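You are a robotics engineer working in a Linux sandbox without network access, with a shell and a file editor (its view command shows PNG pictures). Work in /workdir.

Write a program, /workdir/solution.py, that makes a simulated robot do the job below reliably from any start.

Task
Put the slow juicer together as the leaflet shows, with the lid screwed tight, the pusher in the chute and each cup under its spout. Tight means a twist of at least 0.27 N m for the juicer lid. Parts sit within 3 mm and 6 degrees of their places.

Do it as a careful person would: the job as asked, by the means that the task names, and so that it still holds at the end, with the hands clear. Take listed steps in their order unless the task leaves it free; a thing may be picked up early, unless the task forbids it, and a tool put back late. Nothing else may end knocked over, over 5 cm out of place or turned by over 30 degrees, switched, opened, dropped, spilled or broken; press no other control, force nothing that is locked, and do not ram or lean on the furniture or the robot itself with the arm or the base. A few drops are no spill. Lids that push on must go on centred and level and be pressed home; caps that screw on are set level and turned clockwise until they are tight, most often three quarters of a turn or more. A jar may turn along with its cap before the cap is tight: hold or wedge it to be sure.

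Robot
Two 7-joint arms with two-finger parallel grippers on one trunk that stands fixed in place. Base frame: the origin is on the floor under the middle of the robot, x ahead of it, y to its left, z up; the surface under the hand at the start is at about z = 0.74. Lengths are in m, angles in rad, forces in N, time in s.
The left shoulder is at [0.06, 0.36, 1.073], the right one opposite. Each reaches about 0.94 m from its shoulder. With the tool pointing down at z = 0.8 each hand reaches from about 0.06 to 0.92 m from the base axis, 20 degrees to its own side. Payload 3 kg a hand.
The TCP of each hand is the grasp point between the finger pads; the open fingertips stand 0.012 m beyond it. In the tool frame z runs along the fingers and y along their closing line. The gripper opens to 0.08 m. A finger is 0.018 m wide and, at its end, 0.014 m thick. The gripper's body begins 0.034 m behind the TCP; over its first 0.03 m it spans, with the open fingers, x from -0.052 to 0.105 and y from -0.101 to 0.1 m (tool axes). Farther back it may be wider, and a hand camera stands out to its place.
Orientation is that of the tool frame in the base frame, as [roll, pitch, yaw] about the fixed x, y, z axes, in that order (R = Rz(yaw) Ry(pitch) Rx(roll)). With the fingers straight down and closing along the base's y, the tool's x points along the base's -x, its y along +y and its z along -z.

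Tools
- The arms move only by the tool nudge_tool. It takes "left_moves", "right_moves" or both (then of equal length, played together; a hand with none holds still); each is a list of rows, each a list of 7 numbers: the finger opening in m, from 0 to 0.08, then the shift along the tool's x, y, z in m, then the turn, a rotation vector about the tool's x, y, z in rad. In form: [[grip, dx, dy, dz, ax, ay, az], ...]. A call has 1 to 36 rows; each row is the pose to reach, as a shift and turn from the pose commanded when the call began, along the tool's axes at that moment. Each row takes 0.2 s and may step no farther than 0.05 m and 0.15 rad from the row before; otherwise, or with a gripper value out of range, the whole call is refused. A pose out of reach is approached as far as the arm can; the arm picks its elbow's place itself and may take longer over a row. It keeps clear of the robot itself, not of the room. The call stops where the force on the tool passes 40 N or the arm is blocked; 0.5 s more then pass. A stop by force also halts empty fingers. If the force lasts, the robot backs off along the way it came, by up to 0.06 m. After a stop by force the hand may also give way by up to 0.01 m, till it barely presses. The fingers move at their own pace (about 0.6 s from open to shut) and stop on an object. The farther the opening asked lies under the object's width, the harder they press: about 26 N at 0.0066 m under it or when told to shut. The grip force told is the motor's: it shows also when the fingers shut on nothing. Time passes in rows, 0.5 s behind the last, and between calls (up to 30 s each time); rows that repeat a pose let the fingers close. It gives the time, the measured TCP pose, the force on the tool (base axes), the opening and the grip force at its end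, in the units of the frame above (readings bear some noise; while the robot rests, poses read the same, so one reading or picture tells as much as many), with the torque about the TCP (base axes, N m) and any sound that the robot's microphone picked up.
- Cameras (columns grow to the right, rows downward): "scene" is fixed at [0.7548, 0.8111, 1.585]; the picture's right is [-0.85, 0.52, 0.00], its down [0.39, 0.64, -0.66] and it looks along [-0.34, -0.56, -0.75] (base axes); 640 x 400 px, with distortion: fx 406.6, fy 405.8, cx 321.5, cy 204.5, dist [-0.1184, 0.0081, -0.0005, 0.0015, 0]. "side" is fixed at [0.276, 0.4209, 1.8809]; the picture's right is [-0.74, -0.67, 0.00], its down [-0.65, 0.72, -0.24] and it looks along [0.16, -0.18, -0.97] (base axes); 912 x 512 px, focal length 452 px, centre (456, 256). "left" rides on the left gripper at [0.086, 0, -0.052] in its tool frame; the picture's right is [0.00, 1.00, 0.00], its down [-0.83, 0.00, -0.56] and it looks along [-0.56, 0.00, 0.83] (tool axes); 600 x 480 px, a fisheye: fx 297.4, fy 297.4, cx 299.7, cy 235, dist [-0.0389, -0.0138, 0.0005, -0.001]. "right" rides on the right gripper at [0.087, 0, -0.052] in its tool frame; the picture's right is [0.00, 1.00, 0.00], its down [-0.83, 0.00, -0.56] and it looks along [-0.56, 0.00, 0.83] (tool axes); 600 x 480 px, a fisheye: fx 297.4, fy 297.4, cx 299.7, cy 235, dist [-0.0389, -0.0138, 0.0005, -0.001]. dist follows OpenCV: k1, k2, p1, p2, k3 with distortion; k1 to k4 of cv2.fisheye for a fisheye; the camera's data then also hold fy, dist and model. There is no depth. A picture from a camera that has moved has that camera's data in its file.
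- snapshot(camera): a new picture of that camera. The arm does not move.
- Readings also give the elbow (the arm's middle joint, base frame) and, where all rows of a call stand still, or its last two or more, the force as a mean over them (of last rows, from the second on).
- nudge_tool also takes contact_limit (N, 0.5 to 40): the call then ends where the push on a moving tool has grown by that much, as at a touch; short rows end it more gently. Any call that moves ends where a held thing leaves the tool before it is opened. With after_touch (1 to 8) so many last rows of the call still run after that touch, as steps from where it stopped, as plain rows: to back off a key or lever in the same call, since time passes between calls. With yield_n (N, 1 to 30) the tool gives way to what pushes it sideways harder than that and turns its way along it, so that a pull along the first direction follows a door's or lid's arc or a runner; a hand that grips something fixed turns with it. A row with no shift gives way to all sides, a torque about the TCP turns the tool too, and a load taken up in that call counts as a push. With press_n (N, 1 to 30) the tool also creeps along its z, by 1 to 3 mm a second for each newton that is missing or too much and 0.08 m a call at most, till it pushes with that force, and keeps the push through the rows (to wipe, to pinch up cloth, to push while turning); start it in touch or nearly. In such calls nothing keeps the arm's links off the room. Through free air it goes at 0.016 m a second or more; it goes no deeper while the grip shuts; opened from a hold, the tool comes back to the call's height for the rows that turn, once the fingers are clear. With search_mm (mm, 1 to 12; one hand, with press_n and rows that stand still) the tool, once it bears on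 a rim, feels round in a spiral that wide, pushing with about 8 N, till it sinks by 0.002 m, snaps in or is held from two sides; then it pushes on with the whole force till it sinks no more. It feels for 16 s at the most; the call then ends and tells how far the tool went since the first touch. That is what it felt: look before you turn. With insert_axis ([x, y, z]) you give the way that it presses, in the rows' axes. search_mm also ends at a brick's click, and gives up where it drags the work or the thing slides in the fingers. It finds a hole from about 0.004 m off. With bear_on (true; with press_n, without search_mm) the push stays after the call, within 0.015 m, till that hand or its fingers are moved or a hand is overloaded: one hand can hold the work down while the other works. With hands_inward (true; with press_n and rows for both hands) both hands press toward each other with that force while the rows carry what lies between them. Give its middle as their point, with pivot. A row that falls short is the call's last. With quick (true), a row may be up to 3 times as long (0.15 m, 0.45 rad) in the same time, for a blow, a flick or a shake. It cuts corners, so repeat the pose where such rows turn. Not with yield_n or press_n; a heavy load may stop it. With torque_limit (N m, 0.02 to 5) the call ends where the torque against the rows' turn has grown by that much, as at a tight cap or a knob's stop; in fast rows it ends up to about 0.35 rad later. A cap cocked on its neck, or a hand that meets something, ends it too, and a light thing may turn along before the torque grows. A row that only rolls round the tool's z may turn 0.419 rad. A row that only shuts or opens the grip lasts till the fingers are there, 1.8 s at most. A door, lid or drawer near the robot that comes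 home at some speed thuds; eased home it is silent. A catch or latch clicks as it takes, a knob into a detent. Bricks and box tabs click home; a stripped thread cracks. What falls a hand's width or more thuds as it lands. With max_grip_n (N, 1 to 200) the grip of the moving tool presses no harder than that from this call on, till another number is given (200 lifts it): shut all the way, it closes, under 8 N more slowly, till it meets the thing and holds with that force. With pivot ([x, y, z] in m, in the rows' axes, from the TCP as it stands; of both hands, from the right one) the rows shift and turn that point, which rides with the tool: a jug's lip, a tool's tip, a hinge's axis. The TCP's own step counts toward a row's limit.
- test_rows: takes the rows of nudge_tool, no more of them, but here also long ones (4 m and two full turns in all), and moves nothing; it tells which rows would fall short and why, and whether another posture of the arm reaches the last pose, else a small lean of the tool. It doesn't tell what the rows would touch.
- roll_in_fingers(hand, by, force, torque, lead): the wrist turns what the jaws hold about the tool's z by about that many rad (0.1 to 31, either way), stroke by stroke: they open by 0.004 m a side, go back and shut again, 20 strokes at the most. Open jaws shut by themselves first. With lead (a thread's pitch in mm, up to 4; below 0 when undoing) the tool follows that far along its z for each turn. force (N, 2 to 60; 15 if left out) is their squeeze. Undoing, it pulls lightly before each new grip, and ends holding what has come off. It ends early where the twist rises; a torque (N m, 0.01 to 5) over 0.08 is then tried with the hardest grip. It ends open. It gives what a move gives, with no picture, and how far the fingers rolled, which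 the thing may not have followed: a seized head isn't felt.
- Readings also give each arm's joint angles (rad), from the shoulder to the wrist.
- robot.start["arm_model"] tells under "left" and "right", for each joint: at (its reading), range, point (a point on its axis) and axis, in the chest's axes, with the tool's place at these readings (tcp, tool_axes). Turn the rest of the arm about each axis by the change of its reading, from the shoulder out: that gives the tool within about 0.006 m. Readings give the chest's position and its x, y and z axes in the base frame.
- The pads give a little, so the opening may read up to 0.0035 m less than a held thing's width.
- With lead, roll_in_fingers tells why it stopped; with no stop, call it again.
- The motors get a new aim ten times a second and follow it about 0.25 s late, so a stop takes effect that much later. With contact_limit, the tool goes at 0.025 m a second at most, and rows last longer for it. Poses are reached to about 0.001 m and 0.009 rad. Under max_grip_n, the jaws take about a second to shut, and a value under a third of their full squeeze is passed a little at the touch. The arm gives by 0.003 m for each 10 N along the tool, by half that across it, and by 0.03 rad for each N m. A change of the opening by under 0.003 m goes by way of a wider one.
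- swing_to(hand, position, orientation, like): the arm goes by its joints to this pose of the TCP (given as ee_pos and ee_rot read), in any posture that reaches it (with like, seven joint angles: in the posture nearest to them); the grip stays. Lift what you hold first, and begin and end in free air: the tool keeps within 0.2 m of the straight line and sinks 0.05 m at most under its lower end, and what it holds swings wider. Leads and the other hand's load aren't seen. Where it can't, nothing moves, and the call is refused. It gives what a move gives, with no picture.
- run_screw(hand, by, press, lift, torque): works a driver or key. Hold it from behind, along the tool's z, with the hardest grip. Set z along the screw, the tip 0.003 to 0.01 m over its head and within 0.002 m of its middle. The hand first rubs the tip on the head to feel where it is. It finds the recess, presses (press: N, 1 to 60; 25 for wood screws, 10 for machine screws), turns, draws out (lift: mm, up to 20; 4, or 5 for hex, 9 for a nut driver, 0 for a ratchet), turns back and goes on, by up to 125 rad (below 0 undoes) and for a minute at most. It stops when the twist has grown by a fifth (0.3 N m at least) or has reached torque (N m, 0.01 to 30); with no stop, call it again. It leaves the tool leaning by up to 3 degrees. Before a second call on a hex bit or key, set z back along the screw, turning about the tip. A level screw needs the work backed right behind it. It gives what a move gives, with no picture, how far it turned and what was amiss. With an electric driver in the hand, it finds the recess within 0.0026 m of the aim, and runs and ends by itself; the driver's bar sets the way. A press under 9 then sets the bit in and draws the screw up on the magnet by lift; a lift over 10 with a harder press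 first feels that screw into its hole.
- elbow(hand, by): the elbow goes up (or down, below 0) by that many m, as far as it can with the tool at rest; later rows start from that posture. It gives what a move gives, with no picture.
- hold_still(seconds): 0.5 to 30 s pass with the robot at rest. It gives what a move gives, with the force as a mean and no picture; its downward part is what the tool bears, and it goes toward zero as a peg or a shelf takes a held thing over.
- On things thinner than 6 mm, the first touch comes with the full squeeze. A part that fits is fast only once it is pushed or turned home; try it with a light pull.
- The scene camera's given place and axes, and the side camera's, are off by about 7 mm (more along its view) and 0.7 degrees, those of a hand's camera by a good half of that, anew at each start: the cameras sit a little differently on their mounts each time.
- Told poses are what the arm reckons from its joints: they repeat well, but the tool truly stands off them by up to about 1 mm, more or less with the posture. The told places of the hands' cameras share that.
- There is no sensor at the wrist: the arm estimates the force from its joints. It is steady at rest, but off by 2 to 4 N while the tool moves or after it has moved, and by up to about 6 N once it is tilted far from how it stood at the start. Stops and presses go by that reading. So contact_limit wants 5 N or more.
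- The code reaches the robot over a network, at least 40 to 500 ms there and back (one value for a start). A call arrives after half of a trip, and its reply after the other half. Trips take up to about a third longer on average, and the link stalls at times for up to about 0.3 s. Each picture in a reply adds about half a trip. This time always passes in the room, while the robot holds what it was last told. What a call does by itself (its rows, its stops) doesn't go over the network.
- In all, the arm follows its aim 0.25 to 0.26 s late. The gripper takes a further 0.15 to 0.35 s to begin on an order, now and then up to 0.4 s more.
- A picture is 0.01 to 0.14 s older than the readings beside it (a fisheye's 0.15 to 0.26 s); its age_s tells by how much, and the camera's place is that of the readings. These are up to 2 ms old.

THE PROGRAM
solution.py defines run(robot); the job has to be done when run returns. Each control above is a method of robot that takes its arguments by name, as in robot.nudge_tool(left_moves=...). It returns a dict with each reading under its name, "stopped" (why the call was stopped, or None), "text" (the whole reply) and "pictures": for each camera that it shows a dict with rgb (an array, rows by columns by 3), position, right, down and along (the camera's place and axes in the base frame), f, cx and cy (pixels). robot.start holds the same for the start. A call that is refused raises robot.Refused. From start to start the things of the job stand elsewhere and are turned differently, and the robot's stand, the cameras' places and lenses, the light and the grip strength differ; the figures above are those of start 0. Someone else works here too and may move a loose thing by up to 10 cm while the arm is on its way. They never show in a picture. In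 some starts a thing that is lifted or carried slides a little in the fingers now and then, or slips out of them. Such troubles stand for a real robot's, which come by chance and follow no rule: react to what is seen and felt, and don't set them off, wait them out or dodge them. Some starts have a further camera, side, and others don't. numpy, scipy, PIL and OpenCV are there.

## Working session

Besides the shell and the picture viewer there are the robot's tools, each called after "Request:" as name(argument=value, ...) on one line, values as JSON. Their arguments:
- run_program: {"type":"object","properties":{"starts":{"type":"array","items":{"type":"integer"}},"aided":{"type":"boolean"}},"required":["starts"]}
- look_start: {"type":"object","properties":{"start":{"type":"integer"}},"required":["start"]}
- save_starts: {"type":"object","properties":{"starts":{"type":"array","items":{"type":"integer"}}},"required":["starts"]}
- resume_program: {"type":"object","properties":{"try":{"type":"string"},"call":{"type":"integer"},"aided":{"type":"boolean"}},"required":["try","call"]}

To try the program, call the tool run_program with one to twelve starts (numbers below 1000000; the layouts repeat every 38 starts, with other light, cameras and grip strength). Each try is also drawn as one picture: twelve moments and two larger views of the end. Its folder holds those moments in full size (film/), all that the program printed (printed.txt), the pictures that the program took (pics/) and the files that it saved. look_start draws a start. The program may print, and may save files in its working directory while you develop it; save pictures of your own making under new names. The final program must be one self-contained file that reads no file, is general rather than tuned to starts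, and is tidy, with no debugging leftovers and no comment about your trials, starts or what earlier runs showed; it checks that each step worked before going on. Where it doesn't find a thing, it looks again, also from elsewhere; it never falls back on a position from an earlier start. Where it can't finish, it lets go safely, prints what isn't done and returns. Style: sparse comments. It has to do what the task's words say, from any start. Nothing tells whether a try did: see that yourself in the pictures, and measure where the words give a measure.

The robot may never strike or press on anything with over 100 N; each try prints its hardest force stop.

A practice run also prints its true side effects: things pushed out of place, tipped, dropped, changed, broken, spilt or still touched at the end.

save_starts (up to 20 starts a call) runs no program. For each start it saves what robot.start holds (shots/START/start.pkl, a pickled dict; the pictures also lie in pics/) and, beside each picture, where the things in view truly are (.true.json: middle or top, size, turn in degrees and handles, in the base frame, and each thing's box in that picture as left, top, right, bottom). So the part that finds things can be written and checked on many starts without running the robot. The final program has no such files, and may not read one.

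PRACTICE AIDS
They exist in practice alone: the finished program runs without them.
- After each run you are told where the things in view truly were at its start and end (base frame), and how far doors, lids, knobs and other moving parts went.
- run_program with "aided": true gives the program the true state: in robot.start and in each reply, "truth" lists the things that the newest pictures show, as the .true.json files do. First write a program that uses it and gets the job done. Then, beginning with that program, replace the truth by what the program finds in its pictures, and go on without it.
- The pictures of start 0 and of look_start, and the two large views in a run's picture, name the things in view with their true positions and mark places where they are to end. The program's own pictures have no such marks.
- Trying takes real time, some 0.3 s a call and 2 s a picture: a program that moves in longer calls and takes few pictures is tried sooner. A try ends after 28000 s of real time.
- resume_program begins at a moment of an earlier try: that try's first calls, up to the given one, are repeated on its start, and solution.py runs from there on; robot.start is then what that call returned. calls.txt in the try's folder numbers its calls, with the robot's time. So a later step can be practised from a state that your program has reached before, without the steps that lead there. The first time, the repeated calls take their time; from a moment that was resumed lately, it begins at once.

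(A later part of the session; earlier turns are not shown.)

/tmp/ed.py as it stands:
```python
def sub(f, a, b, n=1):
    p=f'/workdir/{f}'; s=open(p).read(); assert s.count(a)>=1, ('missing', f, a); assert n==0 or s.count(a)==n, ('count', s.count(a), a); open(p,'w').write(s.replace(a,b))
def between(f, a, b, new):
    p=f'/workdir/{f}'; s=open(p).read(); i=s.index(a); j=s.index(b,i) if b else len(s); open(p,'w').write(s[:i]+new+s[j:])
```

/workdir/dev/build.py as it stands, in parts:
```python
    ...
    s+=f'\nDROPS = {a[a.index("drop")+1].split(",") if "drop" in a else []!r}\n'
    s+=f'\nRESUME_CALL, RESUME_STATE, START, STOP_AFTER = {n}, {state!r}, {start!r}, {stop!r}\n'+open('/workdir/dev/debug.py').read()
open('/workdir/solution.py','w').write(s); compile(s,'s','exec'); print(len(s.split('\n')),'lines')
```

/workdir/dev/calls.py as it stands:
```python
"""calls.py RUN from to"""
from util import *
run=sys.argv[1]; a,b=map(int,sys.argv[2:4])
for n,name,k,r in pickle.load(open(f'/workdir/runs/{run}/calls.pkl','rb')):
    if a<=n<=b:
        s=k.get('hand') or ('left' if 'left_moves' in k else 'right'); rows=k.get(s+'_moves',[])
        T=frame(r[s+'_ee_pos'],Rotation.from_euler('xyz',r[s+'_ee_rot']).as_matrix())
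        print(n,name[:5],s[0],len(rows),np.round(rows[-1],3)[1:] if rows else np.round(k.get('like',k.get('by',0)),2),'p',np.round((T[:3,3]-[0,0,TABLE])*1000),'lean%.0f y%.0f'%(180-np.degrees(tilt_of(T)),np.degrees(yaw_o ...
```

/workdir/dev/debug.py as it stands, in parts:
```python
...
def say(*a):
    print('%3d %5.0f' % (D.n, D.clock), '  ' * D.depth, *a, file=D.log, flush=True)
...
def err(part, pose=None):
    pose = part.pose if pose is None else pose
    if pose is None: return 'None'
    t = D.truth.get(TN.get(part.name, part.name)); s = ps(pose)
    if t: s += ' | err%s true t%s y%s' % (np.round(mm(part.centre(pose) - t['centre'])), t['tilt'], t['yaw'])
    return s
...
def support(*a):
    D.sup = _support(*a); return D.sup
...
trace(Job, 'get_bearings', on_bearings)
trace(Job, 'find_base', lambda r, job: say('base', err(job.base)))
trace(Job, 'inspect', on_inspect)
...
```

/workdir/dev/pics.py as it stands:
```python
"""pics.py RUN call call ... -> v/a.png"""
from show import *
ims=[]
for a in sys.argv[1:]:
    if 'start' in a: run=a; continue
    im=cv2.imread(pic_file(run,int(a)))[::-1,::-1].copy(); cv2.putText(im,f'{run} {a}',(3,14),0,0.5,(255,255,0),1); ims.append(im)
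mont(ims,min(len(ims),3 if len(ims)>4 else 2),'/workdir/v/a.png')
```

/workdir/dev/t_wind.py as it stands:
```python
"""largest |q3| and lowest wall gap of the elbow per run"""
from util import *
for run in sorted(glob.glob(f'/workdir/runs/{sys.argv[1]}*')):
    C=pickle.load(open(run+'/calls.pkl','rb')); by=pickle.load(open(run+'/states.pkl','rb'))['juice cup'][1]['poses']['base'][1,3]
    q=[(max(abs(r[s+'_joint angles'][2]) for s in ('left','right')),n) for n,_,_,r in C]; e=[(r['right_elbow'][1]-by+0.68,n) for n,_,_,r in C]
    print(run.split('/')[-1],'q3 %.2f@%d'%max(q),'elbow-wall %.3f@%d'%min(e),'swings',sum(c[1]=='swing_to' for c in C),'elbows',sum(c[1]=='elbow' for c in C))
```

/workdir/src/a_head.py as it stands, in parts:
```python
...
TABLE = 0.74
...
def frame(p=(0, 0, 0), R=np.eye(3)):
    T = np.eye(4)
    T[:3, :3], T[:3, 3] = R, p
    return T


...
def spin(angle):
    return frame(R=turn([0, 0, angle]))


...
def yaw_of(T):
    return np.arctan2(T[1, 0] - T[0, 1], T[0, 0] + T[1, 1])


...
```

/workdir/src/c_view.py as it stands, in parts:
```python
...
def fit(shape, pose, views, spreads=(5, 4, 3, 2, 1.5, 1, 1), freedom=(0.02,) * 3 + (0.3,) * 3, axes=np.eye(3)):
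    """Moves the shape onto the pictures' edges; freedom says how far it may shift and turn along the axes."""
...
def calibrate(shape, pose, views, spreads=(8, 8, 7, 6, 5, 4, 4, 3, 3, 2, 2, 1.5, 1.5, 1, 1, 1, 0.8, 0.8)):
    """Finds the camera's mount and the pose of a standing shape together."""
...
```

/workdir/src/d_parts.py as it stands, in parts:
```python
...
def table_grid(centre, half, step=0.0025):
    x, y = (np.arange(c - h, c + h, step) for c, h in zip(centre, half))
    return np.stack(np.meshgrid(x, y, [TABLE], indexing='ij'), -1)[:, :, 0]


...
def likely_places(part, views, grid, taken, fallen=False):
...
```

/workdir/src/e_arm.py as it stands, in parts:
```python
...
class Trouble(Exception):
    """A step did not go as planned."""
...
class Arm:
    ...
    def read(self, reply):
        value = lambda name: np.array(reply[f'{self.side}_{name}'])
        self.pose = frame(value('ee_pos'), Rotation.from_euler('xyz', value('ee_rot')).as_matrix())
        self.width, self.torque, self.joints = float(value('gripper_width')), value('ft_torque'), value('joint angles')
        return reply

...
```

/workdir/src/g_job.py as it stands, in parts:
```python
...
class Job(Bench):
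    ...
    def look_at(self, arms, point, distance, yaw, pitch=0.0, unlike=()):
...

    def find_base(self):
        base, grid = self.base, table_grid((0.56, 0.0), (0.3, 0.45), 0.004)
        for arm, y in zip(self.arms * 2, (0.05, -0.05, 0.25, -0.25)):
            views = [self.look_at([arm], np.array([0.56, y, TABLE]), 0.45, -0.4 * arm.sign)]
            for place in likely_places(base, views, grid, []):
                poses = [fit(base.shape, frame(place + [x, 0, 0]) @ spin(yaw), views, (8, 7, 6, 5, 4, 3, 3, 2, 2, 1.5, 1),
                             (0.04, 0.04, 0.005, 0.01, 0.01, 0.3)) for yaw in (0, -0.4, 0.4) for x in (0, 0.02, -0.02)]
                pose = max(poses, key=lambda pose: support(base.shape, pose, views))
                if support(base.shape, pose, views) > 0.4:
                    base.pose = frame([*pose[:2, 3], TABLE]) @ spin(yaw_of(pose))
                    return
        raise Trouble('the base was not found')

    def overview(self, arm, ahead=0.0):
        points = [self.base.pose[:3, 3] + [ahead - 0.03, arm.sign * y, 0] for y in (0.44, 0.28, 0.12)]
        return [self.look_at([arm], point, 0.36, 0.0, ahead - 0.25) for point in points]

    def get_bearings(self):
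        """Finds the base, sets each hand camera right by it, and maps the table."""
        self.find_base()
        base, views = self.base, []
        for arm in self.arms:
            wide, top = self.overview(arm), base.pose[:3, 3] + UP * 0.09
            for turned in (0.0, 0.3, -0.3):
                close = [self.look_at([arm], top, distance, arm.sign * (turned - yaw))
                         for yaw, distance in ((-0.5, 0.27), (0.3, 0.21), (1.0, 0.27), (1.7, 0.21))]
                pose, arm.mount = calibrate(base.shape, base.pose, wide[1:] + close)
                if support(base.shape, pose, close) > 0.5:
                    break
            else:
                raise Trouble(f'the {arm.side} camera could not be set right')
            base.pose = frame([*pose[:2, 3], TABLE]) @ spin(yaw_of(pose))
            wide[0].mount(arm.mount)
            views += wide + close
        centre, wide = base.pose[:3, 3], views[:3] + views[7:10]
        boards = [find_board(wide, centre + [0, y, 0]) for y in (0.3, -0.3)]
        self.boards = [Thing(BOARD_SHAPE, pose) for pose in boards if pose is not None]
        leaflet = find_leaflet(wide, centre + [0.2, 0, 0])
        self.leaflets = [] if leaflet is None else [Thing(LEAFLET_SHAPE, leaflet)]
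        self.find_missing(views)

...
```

Request:
run_program(starts=[27,65,103,60,64,61], aided=true)

```text
start 27: the program ran to its end; ended at 1021 s after 559 calls; force stops 0; side effects: none; picture: runs/022_start27/film.png
truly, at the start (base frame, m): juice cup middle [0.334, 0.116, 0.779], turned -7.0 degrees; pulp cup middle [0.273, -0.202, 0.779], turned -99.0 degrees; juicer bowl middle [0.558, 0.418, 0.777], turned -121.0 degrees; shaft seal middle [0.367, -0.451, 0.745], turned 111.0 degrees; wiper cage middle [0.306, 0.448, 0.782], turned 16.0 degrees; sieve basket middle [0.266, 0.187, 0.775], turned 168.0 degrees; auger middle [0.493, -0.503, 0.768], turned 52.0 degrees; pusher middle [0.237, -0.325, 0.758], turned 89.0 degrees; juicer lid middle [0.554, -0.214, 0.804], turned -79.0 degrees; slow juicer base middle [0.465, 0.05, 0.808], turned -90.0 degrees; juicer lid board middle [0.451, -0.277, 0.745], turned -91.0 degrees; bearing block middle [0.745, 0.327, 1.419], turned -90.0 degrees; juicer basket board middle [0.418, 0.378, 0.745], turned -92.0 degrees; bearing block middle [0.787, 0.327, 1.419], turned -90.0 degrees; slow juicer leaflet middle [0.767, 0.06, 0.873], turned -98.0 degrees; bearing block middle [0.829, 0.327, 1.419], turned -90.0 degrees
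truly, at the end (base frame, m): juice cup middle [0.465, 0.142, 0.787], turned -66.0 degrees; pulp cup middle [0.465, -0.044, 0.787], turned 139.0 degrees; juicer bowl middle [0.465, 0.05, 0.871], turned -91.0 degrees; shaft seal middle [0.465, 0.049, 0.854], turned 88.0 degrees; wiper cage middle [0.465, 0.049, 0.88], turned -1.0 degrees; sieve basket middle [0.466, 0.049, 0.887], turned 12.0 degrees; auger middle [0.465, 0.05, 0.901], turned -31.0 degrees; pusher middle [0.466, 0.05, 0.985], turned 83.0 degrees; juicer lid middle [0.465, 0.05, 0.94], turned 177.0 degrees

start 65: the program ran to its end; ended at 1491 s after 730 calls; force stops 0; side effects: none; picture: runs/022_start65/film.png
truly, at the start (base frame, m): juice cup middle [0.334, 0.116, 0.779], turned -7.0 degrees; pulp cup middle [0.273, -0.202, 0.779], turned -99.0 degrees; juicer bowl middle [0.558, 0.418, 0.777], turned -121.0 degrees; shaft seal middle [0.367, -0.451, 0.745], turned 111.0 degrees; wiper cage middle [0.306, 0.448, 0.782], turned 16.0 degrees; sieve basket middle [0.266, 0.187, 0.775], turned 168.0 degrees; auger middle [0.493, -0.503, 0.768], turned 52.0 degrees; pusher middle [0.237, -0.325, 0.758], turned 89.0 degrees; juicer lid middle [0.554, -0.214, 0.804], turned -79.0 degrees; slow juicer base middle [0.465, 0.05, 0.808], turned -90.0 degrees; juicer basket board middle [0.418, 0.378, 0.745], turned -92.0 degrees; slow juicer leaflet middle [0.767, 0.06, 0.873], turned -98.0 degrees; thumb nut middle [0.755, -0.287, 1.419], turned -90.0 degrees; bearing block middle [0.745, 0.327, 1.419], turned -90.0 degrees; thumb nut middle [0.755, -0.347, 1.419], turned -90.0 degrees; short shaft roller middle [0.839, -0.147, 1.436], turned -90.0 degrees
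truly, at the end (base frame, m): juice cup middle [0.465, 0.142, 0.787], turned -63.0 degrees; pulp cup middle [0.465, -0.042, 0.787], turned 129.0 degrees; juicer bowl middle [0.466, 0.05, 0.871], turned -90.0 degrees; shaft seal middle [0.465, 0.05, 0.854], turned 83.0 degrees; wiper cage middle [0.467, 0.05, 0.88], turned -1.0 degrees; sieve basket middle [0.467, 0.049, 0.887], turned -8.0 degrees; auger middle [0.465, 0.05, 0.901], turned -31.0 degrees; pusher middle [0.466, 0.05, 0.985], turned 87.0 degrees; juicer lid middle [0.466, 0.05, 0.94], turned -175.0 degrees
pulp cup: the pulp cup slipped out of the fingers
auger: the auger slipped out of the fingers
pusher: the fingers met something on their way to the pusher
pusher: the fingers met something on their way to the pusher

start 103: the program ran to its end; ended at 1229 s after 588 calls; force stops 0; side effects: none; picture: runs/022_start103/film.png
truly, at the start (base frame, m): juice cup middle [0.334, 0.116, 0.779], turned -7.0 degrees; pulp cup middle [0.273, -0.202, 0.779], turned -99.0 degrees; juicer bowl middle [0.558, 0.418, 0.777], turned -121.0 degrees; shaft seal middle [0.367, -0.451, 0.745], turned 111.0 degrees; wiper cage middle [0.306, 0.448, 0.782], turned 16.0 degrees; sieve basket middle [0.266, 0.187, 0.775], turned 168.0 degrees; auger middle [0.493, -0.503, 0.768], turned 52.0 degrees; pusher middle [0.237, -0.325, 0.758], turned 89.0 degrees; juicer lid middle [0.554, -0.214, 0.804], turned -79.0 degrees; juicer basket board middle [0.418, 0.378, 0.745], turned -92.0 degrees; juicer lid board middle [0.451, -0.277, 0.745], turned -91.0 degrees; slow juicer base middle [0.465, 0.05, 0.808], turned -90.0 degrees; slow juicer leaflet middle [0.767, 0.06, 0.873], turned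 -98.0 degrees; bearing block middle [0.745, 0.327, 1.419], turned -90.0 degrees
truly, at the end (base frame, m): juice cup middle [0.465, 0.143, 0.787], turned -45.0 degrees; pulp cup middle [0.465, -0.044, 0.787], turned 132.0 degrees; juicer bowl middle [0.465, 0.05, 0.871], turned -91.0 degrees; shaft seal middle [0.465, 0.049, 0.854], turned 90.0 degrees; wiper cage middle [0.465, 0.05, 0.88], turned -92.0 degrees; sieve basket middle [0.466, 0.049, 0.887], turned -14.0 degrees; auger middle [0.465, 0.05, 0.901], turned -88.0 degrees; pusher middle [0.465, 0.05, 0.985], turned 90.0 degrees; juicer lid middle [0.465, 0.05, 0.94], turned -173.0 degrees
auger: the auger has moved

start 60: the program ran to its end; ended at 643 s after 377 calls; force stops 0; side effects: none; picture: runs/022_start60/film.png
truly, at the start (base frame, m): juice cup middle [0.335, -0.248, 0.784], turned 148.0 degrees; pulp cup middle [0.298, -0.419, 0.784], turned 96.0 degrees; juicer bowl middle [0.618, 0.28, 0.777], turned -163.0 degrees; shaft seal middle [0.381, -0.347, 0.756], turned 140.0 degrees; wiper cage middle [0.435, 0.357, 0.778], turned -79.0 degrees; sieve basket middle [0.367, -0.068, 0.778], turned 166.0 degrees; auger middle [0.615, -0.493, 0.793], turned -111.0 degrees; pusher middle [0.483, -0.58, 0.762], turned -178.0 degrees; juicer lid middle [0.577, -0.325, 0.804], turned 35.0 degrees; slow juicer base middle [0.515, -0.1, 0.808], turned -90.0 degrees; juicer lid board middle [0.475, -0.394, 0.745], turned -83.0 degrees; bearing block middle [0.795, 0.177, 1.419], turned -90.0 degrees; bearing block middle [0.837, 0.177, 1.419], turned -90.0 degrees; mash pan middle [0.855, 0.273, 1.433], turned -90.0 degrees; juicer basket board middle [0.489,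 0.201, 0.745], turned -84.0 degrees; crank middle [0.851, 0.107, 1.458], turned -90.0 degrees
truly, at the end (base frame, m): juice cup middle [0.515, -0.008, 0.787], turned 117.0 degrees; pulp cup middle [0.515, -0.193, 0.787], turned -35.0 degrees; juicer bowl middle [0.515, -0.101, 0.871], turned -91.0 degrees; shaft seal middle [0.515, -0.1, 0.854], turned 177.0 degrees; wiper cage middle [0.516, -0.101, 0.88], turned -91.0 degrees; sieve basket middle [0.516, -0.1, 0.887], turned 105.0 degrees; auger middle [0.515, -0.1, 0.901], turned -93.0 degrees; pusher middle [0.516, -0.1, 0.985], turned -113.0 degrees; juicer lid middle [0.515, -0.101, 0.94], turned -92.0 degrees

start 64: the program ran to its end; ended at 75 s after 59 calls; force stops 0; side effects: none; picture: runs/022_start64/film.png
truly, at the start (base frame, m): juice cup middle [0.689, -0.257, 0.79], turned 38.0 degrees; pulp cup middle [0.921, -0.373, 0.779], turned -127.0 degrees; juicer bowl middle [0.715, 0.183, 0.777], turned 10.0 degrees; shaft seal middle [0.84, -0.616, 0.745], turned -91.0 degrees; wiper cage middle [0.631, 0.334, 0.782], turned 13.0 degrees; sieve basket middle [0.612, -0.044, 0.778], turned 140.0 degrees; auger middle [0.623, -0.352, 0.793], turned -132.0 degrees; pusher middle [0.867, -0.505, 0.774], turned -130.0 degrees; juicer lid middle [0.815, -0.287, 0.804], turned -90.0 degrees; slow juicer base middle [0.765, -0.05, 0.808], turned -90.0 degrees; juicer basket board middle [0.741, 0.26, 0.745], turned -95.0 degrees
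truly, at the end (base frame, m): juice cup middle [0.689, -0.257, 0.79], turned 38.0 degrees; pulp cup middle [0.921, -0.373, 0.779], turned -127.0 degrees; juicer bowl middle [0.715, 0.183, 0.777], turned 10.0 degrees; shaft seal middle [0.84, -0.616, 0.745], turned -91.0 degrees; wiper cage middle [0.631, 0.334, 0.782], turned 13.0 degrees; sieve basket middle [0.612, -0.044, 0.778], turned 140.0 degrees; auger middle [0.623, -0.352, 0.793], turned -132.0 degrees; pusher middle [0.867, -0.505, 0.774], turned -130.0 degrees; juicer lid middle [0.815, -0.287, 0.804], turned -90.0 degrees
Stopped: the left camera could not be set right. Not done: juice cup, pulp cup, bowl, seal, cage, sieve, auger, lid, pusher

start 61: the program ran to its end; ended at 688 s after 369 calls; force stops 0; side effects: none; picture: runs/022_start61/film.png
truly, at the start (base frame, m): juice cup middle [0.432, -0.475, 0.779], turned 115.0 degrees; pulp cup middle [0.285, -0.127, 0.779], turned -144.0 degrees; juicer bowl middle [0.526, 0.237, 0.777], turned 16.0 degrees; shaft seal middle [0.266, -0.261, 0.745], turned -136.0 degrees; wiper cage middle [0.422, 0.423, 0.782], turned 38.0 degrees; sieve basket middle [0.286, 0.085, 0.778], turned 92.0 degrees; auger middle [0.703, -0.37, 0.768], turned 84.0 degrees; pusher middle [0.509, -0.373, 0.785], turned 151.0 degrees; juicer lid middle [0.542, -0.241, 0.804], turned 102.0 degrees; bearing block middle [0.745, 0.277, 1.419], turned -90.0 degrees; bearing block middle [0.787, 0.277, 1.419], turned -90.0 degrees; crank middle [0.801, 0.206, 1.458], turned -90.0 degrees; bearing block middle [0.829, 0.277, 1.419], turned -90.0 degrees; juicer lid board middle [0.466, -0.287, 0.745], turned -89.0 degrees; mash pan middle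 [0.805, 0.373, 1.433], turned -90.0 degrees; hopper board middle [0.875, 0.295, 1.447], turned -90.0 degrees
truly, at the end (base frame, m): juice cup middle [0.465, 0.093, 0.787], turned 156.0 degrees; pulp cup middle [0.465, -0.092, 0.787], turned 87.0 degrees; juicer bowl middle [0.465, -0.001, 0.871], turned -91.0 degrees; shaft seal middle [0.464, -0.001, 0.854], turned -59.0 degrees; wiper cage middle [0.465, -0.001, 0.88], turned -1.0 degrees; sieve basket middle [0.464, -0.002, 0.887], turned 56.0 degrees; auger middle [0.465, 0.0, 0.901], turned -29.0 degrees; pusher middle [0.466, -0.001, 0.985], turned -164.0 degrees; juicer lid middle [0.465, -0.001, 0.94], turned 5.0 degrees
```

```bash
cd /workdir && cat runs/022_start64/log.txt | cut -c1-200; head -3 runs/021_start26/log.txt | cut -c1-200; sed -n '/===== pusher/,$p' runs/022_start65/log.txt | grep -v "target\|'press_n\|contact_limit': [68]\|gauge" | sed 's/  */ /g' | cut -c1-180 | head -24; cd dev; python3 t_wind.py 022_start6[015]; python3 t_wind.py 022_start[12]; python3 pics.py 022_start64 $(grep snapshot ../runs/022_start64/calls.txt | awk '{print $1}' | sed -n '1p;4,8p')
```

```text
  5     6  base p[768.7 -44.4   0. ] t0.0 y24
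 50    59  TROUBLE in get_bearings the left camera could not be set right sup 0.37
 59    75  END real 106 cpu 4
  8    12  base p[768.2 -57.7   0. ] t0.0 y-0
 56    73  base p[763.9 -49.8   0. ] t0.0 y0
 56    73  juice cup p[ 688. -257.   11.] t0.0 y1
566 1144 ===== pusher
579 1168 refresh pusher True p[ 271.8 -324.6 17.6] t89.9 y5 | err[ 1. 1. -0.] true t91 y89.0
579 1168 seen pusher p[ 271.8 -324.6 17.6] t89.9 y5 | err[ 1. 1. -0.] true t91 y89.0 merit [0.55, 0.38]
579 1168 plan ('8.2', 'left', 'p[ 212. -324. 18.] lean13 y-1', 'RELAY p[329.9 10.6 23.7] t89.9 y6', 'p[270. 11. 24.] lean13 y-0')
584 1192 REFUSED swing_to it found no way there; nothing moved
585 1193 . elbow [ 0.76 0.85 0.71 1.47 -0.33 1.05 1.45] z154.2 F [1.0, 0.4, -0.7] T [0.0, 0.32, 0.07] w 0.0502 
588 1197 . left hand out of reach, approached as far as the arm can: row 2 (row 2: the arm would meet the robot's body; short by 0.006 m and 0.0 rad)
589 1198 . left hand out of reach, approached as far as the arm can: row 1 (row 1: the arm would meet the robot's body; short by 0.01 m and 0.0 rad)
589 1198 TROUBLE in take the fingers met something on their way to the pusher sup 0.57
605 1233 refresh pusher True p[ 271.5 -324.4 17. ] t89.9 y3 | err[ 0. 1. -1.] true t91 y89.0
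605 1233 seen pusher p[ 271.5 -324.3 17. ] t89.9 y1 | err[ 0. 1. -1.] true t91 y89.0 merit [0.54, 0.4]
605 1233 plan ('9.9', 'left', 'p[ 246. -324. 22.] lean6 y-1', 'RELAY p[329.9 10.6 23.7] t89.9 y2', 'p[304. 11. 29.] lean6 y-0')
610 1255 REFUSED swing_to it found no way there; nothing moved
611 1256 . elbow [ 0.84 0.8 0.56 1.47 -0.34 1.02 1.44] z152.6 F [0.4, 0.7, 0.3] T [-0.06, 0.07, 0.08] w 0.0542 
615 1261 . left hand out of reach, approached as far as the arm can: row 2 (row 2: the arm would meet the robot's body; short by 0.006 m and 0.0 rad)
615 1261 TROUBLE in take the fingers met something on their way to the pusher sup 0.56
631 1295 refresh pusher True p[ 271.6 -324.4 17.2] t90.2 y1 | err[ 1. 1. -1.] true t91 y89.0
631 1295 seen pusher p[ 271.6 -324.4 17.2] t90.3 y1 | err[ 1. 1. -1.] true t91 y89.0 merit [0.54, 0.38]
631 1295 plan ('10.3', 'left', 'p[ 212. -324. 17.] lean13 y179', 'RELAY p[329.9 10.6 24. ] t90.3 y1', 'p[270. 11. 24.] lean13 y180')
637 1317 REFUSED swing_to it found no way there; nothing moved
638 1319 . elbow [ 0.74 0.86 0.72 1.48 -0.36 1.05 -1.67] z154.2 F [2.0, 1.5, -1.9] T [-0.13, 0.33, 0.04] w 0.0502 
643 1327 took pusher p[ 270.8 -323.1 17.4] t90.3 y1 pre 0.50 w 23.4 q [ 0.78 1.1 0.68 1.45 -0.52 0.87 -1.62]
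646 1335 . elbow [-0.55 0.21 1.48 2.62 -0.04 0.64 -2.15] z138.0 F [-0.2, 1.1, -2.1] T [-0.08, 0.14, 0.12] w 0.0234 
648 1337 put_down
022_start60 q3 0.80@105 elbow-wall 0.306@330 swings 26 elbows 1
022_start61 q3 0.61@171 elbow-wall 0.258@255 swings 22 elbows 1
022_start65 q3 2.68@666 elbow-wall 0.180@216 swings 77 elbows 10
022_start103 q3 1.07@342 elbow-wall 0.170@407 swings 61 elbows 1
022_start27 q3 1.07@356 elbow-wall 0.182@204 swings 52 elbows 1
```

View /workdir/v/a.png

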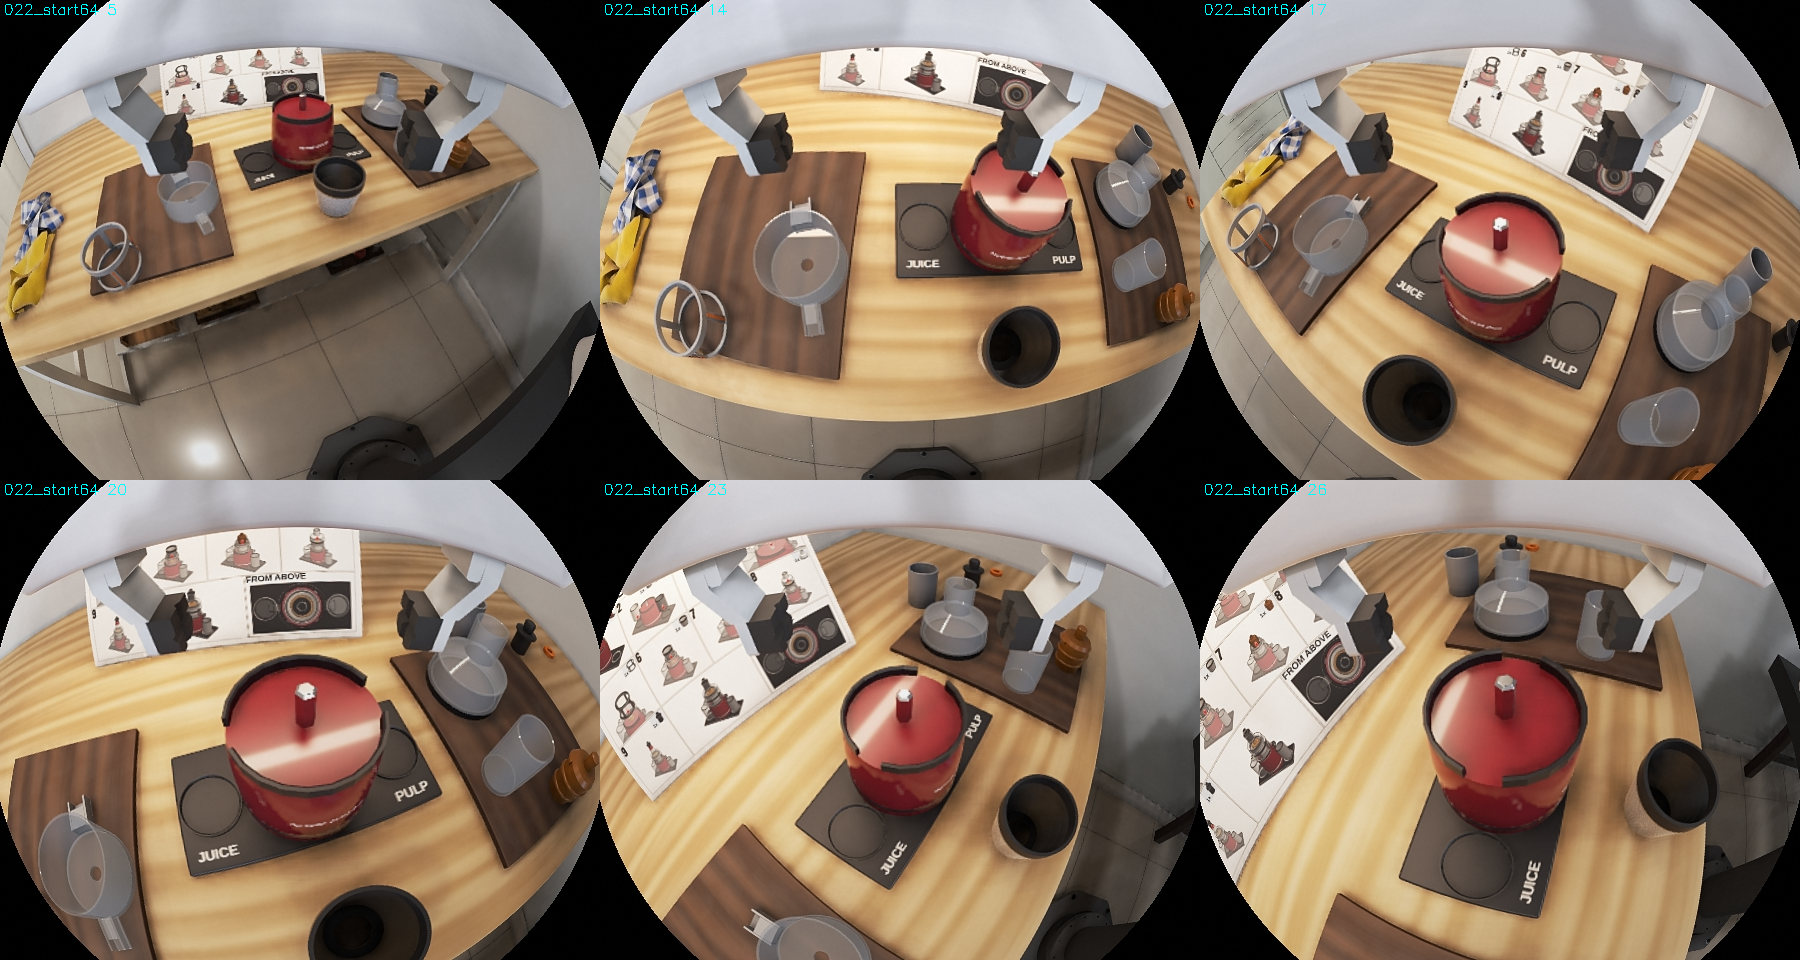

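```bash
cd /workdir && cat > /tmp/e7.py <<'EOF'
exec(open('/tmp/ed.py').read())
between('src/g_job.py', '    def find_base(', '    def overview(', '''    def fit_base(self, place, views):
        shape, spreads = self.base.shape, (8, 7, 6, 5, 4, 3, 3, 2, 2, 1.5, 1)
        poses = [fit(shape, frame(place + [x, 0, 0]) @ spin(yaw), views, spreads, (0.04, 0.04, 0.005, 0.01, 0.01, 0.3))
                 for yaw in (0, -0.2, 0.2, -0.4, 0.4) for x in (0, 0.02, -0.02)]
        pose = max(poses, key=lambda pose: support(shape, pose, views))
        return frame([*pose[:2, 3], TABLE]) @ spin(yaw_of(pose)), support(shape, pose, views)

    def find_base(self):
        grid = table_grid((0.58, 0.0), (0.32, 0.45), 0.004)
        for arm, (x, y) in zip(self.arms * 2, ((0.6, 0.05), (0.6, -0.05), (0.72, 0.2), (0.72, -0.2))):
            views = [self.look_at([arm], np.array([x, y, TABLE]), 0.45, -0.4 * arm.sign)]
            for place in likely_places(self.base, views, grid, []):
                pose, score = self.fit_base(place, views)
                if score > 0.4:
                    return pose
        raise Trouble('the base was not found')

''')
sub('src/g_job.py', '''        self.find_base()
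        base, views = self.base, []
''', '''        base, views = self.base, []
        base.pose = self.find_base()
''')
sub('src/g_job.py', '''                pose, arm.mount = calibrate(base.shape, base.pose, wide[1:] + close)
''', '''                base.pose = self.fit_base(base.pose[:3, 3], close)[0]
                pose, arm.mount = calibrate(base.shape, base.pose, wide[1:] + close)
''')
sub('dev/debug.py', "lambda r, job: say('base', err(job.base))", "lambda r, job: say('base', err(job.base, r))")
EOF
python3 /tmp/e7.py; sed -n '/def get_bearings/,/def find_missing/p' src/g_job.py; cd dev; python3 calls.py 022_start65 644 684 | cut -c1-175 | sed 's/  */ /g'; grep -n "REFUSED" ../runs/022_start65/log.txt | cut -c1-100
```

```text
    def get_bearings(self):
        """Finds the base, sets each hand camera right by it, and maps the table."""
        base, views = self.base, []
        base.pose = self.find_base()
        for arm in self.arms:
            wide, top = self.overview(arm), base.pose[:3, 3] + UP * 0.09
            for turned in (0.0, 0.3, -0.3):
                close = [self.look_at([arm], top, distance, arm.sign * (turned - yaw))
                         for yaw, distance in ((-0.5, 0.27), (0.3, 0.21), (1.0, 0.27), (1.7, 0.21))]
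                base.pose = self.fit_base(base.pose[:3, 3], close)[0]
                pose, arm.mount = calibrate(base.shape, base.pose, wide[1:] + close)
                if support(base.shape, pose, close) > 0.5:
                    break
            else:
                raise Trouble(f'the {arm.side} camera could not be set right')
            base.pose = frame([*pose[:2, 3], TABLE]) @ spin(yaw_of(pose))
            wide[0].mount(arm.mount)
            views += wide + close
        centre, wide = base.pose[:3, 3], views[:3] + views[7:10]
        boards = [find_board(wide, centre + [0, y, 0]) for y in (0.3, -0.3)]
        self.boards = [Thing(BOARD_SHAPE, pose) for pose in boards if pose is not None]
        leaflet = find_leaflet(wide, centre + [0.2, 0, 0])
        self.leaflets = [] if leaflet is None else [Thing(LEAFLET_SHAPE, leaflet)]
        self.find_missing(views)

    def find_missing(self, views):
644 nudge l 3 [-0.004 0. -0.018 0. 0. 0. ] p [ 211. -321. 35.] lean13 y179 q [ 0.77 1.07 0.7 1.47 -0.51 0.9 -1.62] el [0.24 0.11 1.17] 
645 nudge l 23 [ 0.03 -0.333 -0.111 -0.003 -0.003 -0.016] p [269. 11. 138.] lean13 y-180 q [-0.57 0.28 1.49 2.62 -0.17 0.65 -2.06] el [0.18 0.34 1.38] 
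646 elbow l 0 0.1 p [269. 10. 138.] lean13 y-180 q [-0.55 0.21 1.48 2.62 -0.04 0.64 -2.15] el [0.16 0.33 1.38] 
647 nudge l 4 [ 0.021 -0. 0.087 -0.001 0. 0.003] p [270. 10. 48.] lean13 y-180 q [ 0.03 0.46 0.82 2.58 -0.41 0.43 -1.93] el [0.25 0.29 1.33] 
649 nudge l 3 [ 0.003 0.002 0.012 0.001 -0.042 -0.051] p [270. 9. 37.] lean15 y-177 q [ 0.05 0.51 0.79 2.55 -0.4 0.44 -1.9 ] el [0.26 0.29 1.32] 
650 nudge l 11 [ 0.005 -0.003 0.016 -0.003 -0.002 -0.002] p [271. 11. 23.] lean15 y-177 q [ 0.09 0.54 0.74 2.54 -0.44 0.41 -1.88] el [0.27 0.29 1.31] stopped in row 10 
651 nudge l 2 [0. 0. 0. 0. 0. 0.] p [271. 11. 23.] lean15 y-177 q [ 0.09 0.54 0.74 2.54 -0.44 0.41 -1.88] el [0.27 0.29 1.31] 
652 nudge l 5 [-0. 0. -0.05 0. 0. 0. ] p [284. 11. 72.] lean15 y-177 q [-0.11 0.43 0.95 2.56 -0.3 0.53 -1.99] el [0.24 0.31 1.34] 
653 nudge l 2 [0. 0. 0. 0. 0. 0.] p [284. 11. 72.] lean15 y-177 q [-0.1 0.43 0.95 2.56 -0.3 0.53 -1.99] el [0.24 0.31 1.34] 
654 nudge l 5 [ 0. -0. -0.04 0. 0. 0. ] p [294. 11. 109.] lean16 y-177 q [-0.27 0.34 1.13 2.55 -0.18 0.63 -2.08] el [0.21 0.33 1.36] 
655 nudge l 7 [-0.023 -0.005 -0.084 -0. 0.014 -0.076] p [295. 16. 197.] lean15 y-173 q [-0.99 0.29 1.88 2.54 -0.1 0.85 -2.01] el [0.16 0.37 1.38] 
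656 elbow l 0 0.1 p [295. 16. 197.] lean15 y-173 q [-1.08 0.23 1.98 2.54 -0.02 0.85 -2.08] el [0.15 0.36 1.39] 
657 nudge l 10 [ 0.006 -0.035 -0.006 -0.05 0.114 -0.681] p [298. 51. 203.] lean8 y-133 q [-1.4 0.34 2.25 2.67 -0.23 0.79 -1.27] el [0.13 0.41 1.39] 
658 elbow l 0 0.1 p [298. 51. 203.] lean8 y-133 q [-1.56 0.29 2.42 2.67 -0.13 0.78 -1.35] el [0.12 0.39 1.39] 
659 nudge l 10 [ 0.024 -0.026 -0.008 -0.128 0.048 -0.748] p [296. 86. 211.] lean0 y-91 q [-1.66 0.46 2.46 2.79 -0.42 0.76 -0.42] el [0.11 0.45 1.39] 
660 elbow l 0 0.1 p [296. 86. 211.] lean0 y-91 q [-1.79 0.42 2.6 2.8 -0.32 0.74 -0.49] el [0.09 0.43 1.39] 
661 nudge l 2 [ 0. 0. 0. -0.003 -0.003 -0.006] p [296. 86. 211.] lean0 y-90 q [-1.76 0.43 2.58 2.8 -0.35 0.74 -0.46] el [0.09 0.44 1.39] 
663 nudge l 3 [-0.003 -0.002 0.002 0.001 -0. -0.06 ] p [294. 83. 210.] lean0 y-87 q [-1.67 0.44 2.49 2.8 -0.41 0.75 -0.35] el [0.1 0.44 1.39] 
664 elbow l 0 0.1 p [294. 83. 210.] lean0 y-87 q [-1.83 0.41 2.66 2.8 -0.29 0.72 -0.44] el [0.08 0.43 1.39] 
665 nudge l 8 [-0.024 -0.023 0.015 0.002 -0. -0.542] p [272. 58. 195.] lean0 y-55 q [-1.57 0.37 2.46 2.79 -0.37 0.68 0.26] el [0.11 0.41 1.39] 
666 elbow l 0 0.1 p [273. 58. 195.] lean0 y-56 q [-1.76 0.33 2.68 2.79 -0.24 0.66 0.16] el [0.09 0.4 1.4 ] 
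667 nudge l 9 [-0.008 -0.038 0.017 0.001 0.002 -0.593] p [245. 29. 178.] lean0 y-22 q [-1.44 0.28 2.44 2.77 -0.32 0.62 0.91] el [0.12 0.38 1.39] 
668 swing l 0 [-0.81 0.16 1.83 2.69 -0.32 0.52 0.92] p [255. 2. 145.] lean0 y-22 q [-0.79 0.17 1.8 2.69 -0.33 0.52 0.93] el [0.14 0.33 1.39] 
669 swing l 0 [-0.19 0.02 1.22 2.68 -0.05 0.46 0.71] p [268. 1. 132.] lean0 y-22 q [-0.18 0.03 1.22 2.68 -0.05 0.46 0.7 ] el [0.11 0.29 1.39] 
670 swing l 0 [ 0.44 -0.11 0.61 2.72 0.12 0.52 0.56] p [267. 15. 154.] lean0 y-22 q [ 0.42 -0.1 0.63 2.71 0.12 0.52 0.57] el [0.07 0.3 1.39] 
671 swing l 0 [ 1.06 -0.23 0. 2.78 0. 0.59 0.68] p [246. 30. 178.] lean0 y-22 q [ 1.02 -0.22 0.04 2.78 0.02 0.59 0.67] el [0.06 0.35 1.4 ] 
672 nudge l 2 [ 0. -0. -0. 0.001 -0.002 0.001] p [246. 30. 178.] lean0 y-22 q [ 1.02 -0.23 0.04 2.78 0.02 0.59 0.67] el [0.06 0.35 1.4 ] 
674 nudge l 6 [-0.019 -0.013 0.024 -0.041 -0.221 -0.384] p [258. 10. 154.] lean13 y0 q [ 0.83 -0.11 0.24 2.77 -0.44 0.4 1.48] el [0.08 0.31 1.4 ] 
675 nudge l 4 [ 0.018 0.001 0.077 -0.007 0.004 0.001] p [258. 11. 76.] lean13 y0 q [ 0.79 0.18 0.19 2.69 -0.95 0.27 1.89] el [0.14 0.25 1.37] 
677 nudge l 2 [-0. -0.001 0.015 0.005 -0.004 -0.01 ] p [262. 10. 61.] lean13 y1 q [ 0.81 0.24 0.14 2.65 -1.07 0.24 2. ] el [0.16 0.24 1.36] 
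678 nudge l 3 [-0. -0. 0.035 -0.005 0.003 0.003] p [270. 9. 27.] lean13 y1 q [ 1.09 0.36 -0.15 2.59 -1.12 0.14 2.08] el [0.16 0.2 1.34] 
679 nudge l 2 [0. 0. 0. 0. 0. 0.] p [270. 9. 27.] lean13 y1 q [ 1.09 0.36 -0.15 2.59 -1.12 0.14 2.07] el [0.16 0.2 1.34] 
680 nudge l 3 [-0.004 0. -0.018 0. 0. 0. ] p [270. 10. 45.] lean13 y1 q [ 1.05 0.3 -0.1 2.63 -1.03 0.18 1.98] el [0.15 0.22 1.35] 
681 nudge l 21 [-0.036 0.021 -0.043 -0.796 1.093 1.5 ] p [296. 30. 95.] lean69 y-90 q [ 0.89 0.7 0.28 1.89 -0.5 1.79 -0.11] el [0.21 0.14 1.26] 
682 swing l 0 [ 1.23 0.67 -0.08 1.91 -0.36 1.71 -0.25] p [296. 31. 95.] lean69 y-90 q [ 1.22 0.67 -0.06 1.9 -0.36 1.71 -0.25] el [0.16 0.12 1.27] 
683 nudge l 2 [-0.005 -0. 0.002 -0. -0.004 0.001] p [296. 31. 90.] lean69 y-90 q [ 1.21 0.68 -0.06 1.91 -0.36 1.7 -0.24] el [0.16 0.12 1.27] 
198:584  1192    REFUSED swing_to it found no way there; nothing moved
206:610  1255    REFUSED swing_to it found no way there; nothing moved
213:637  1317    REFUSED swing_to it found no way there; nothing moved
```

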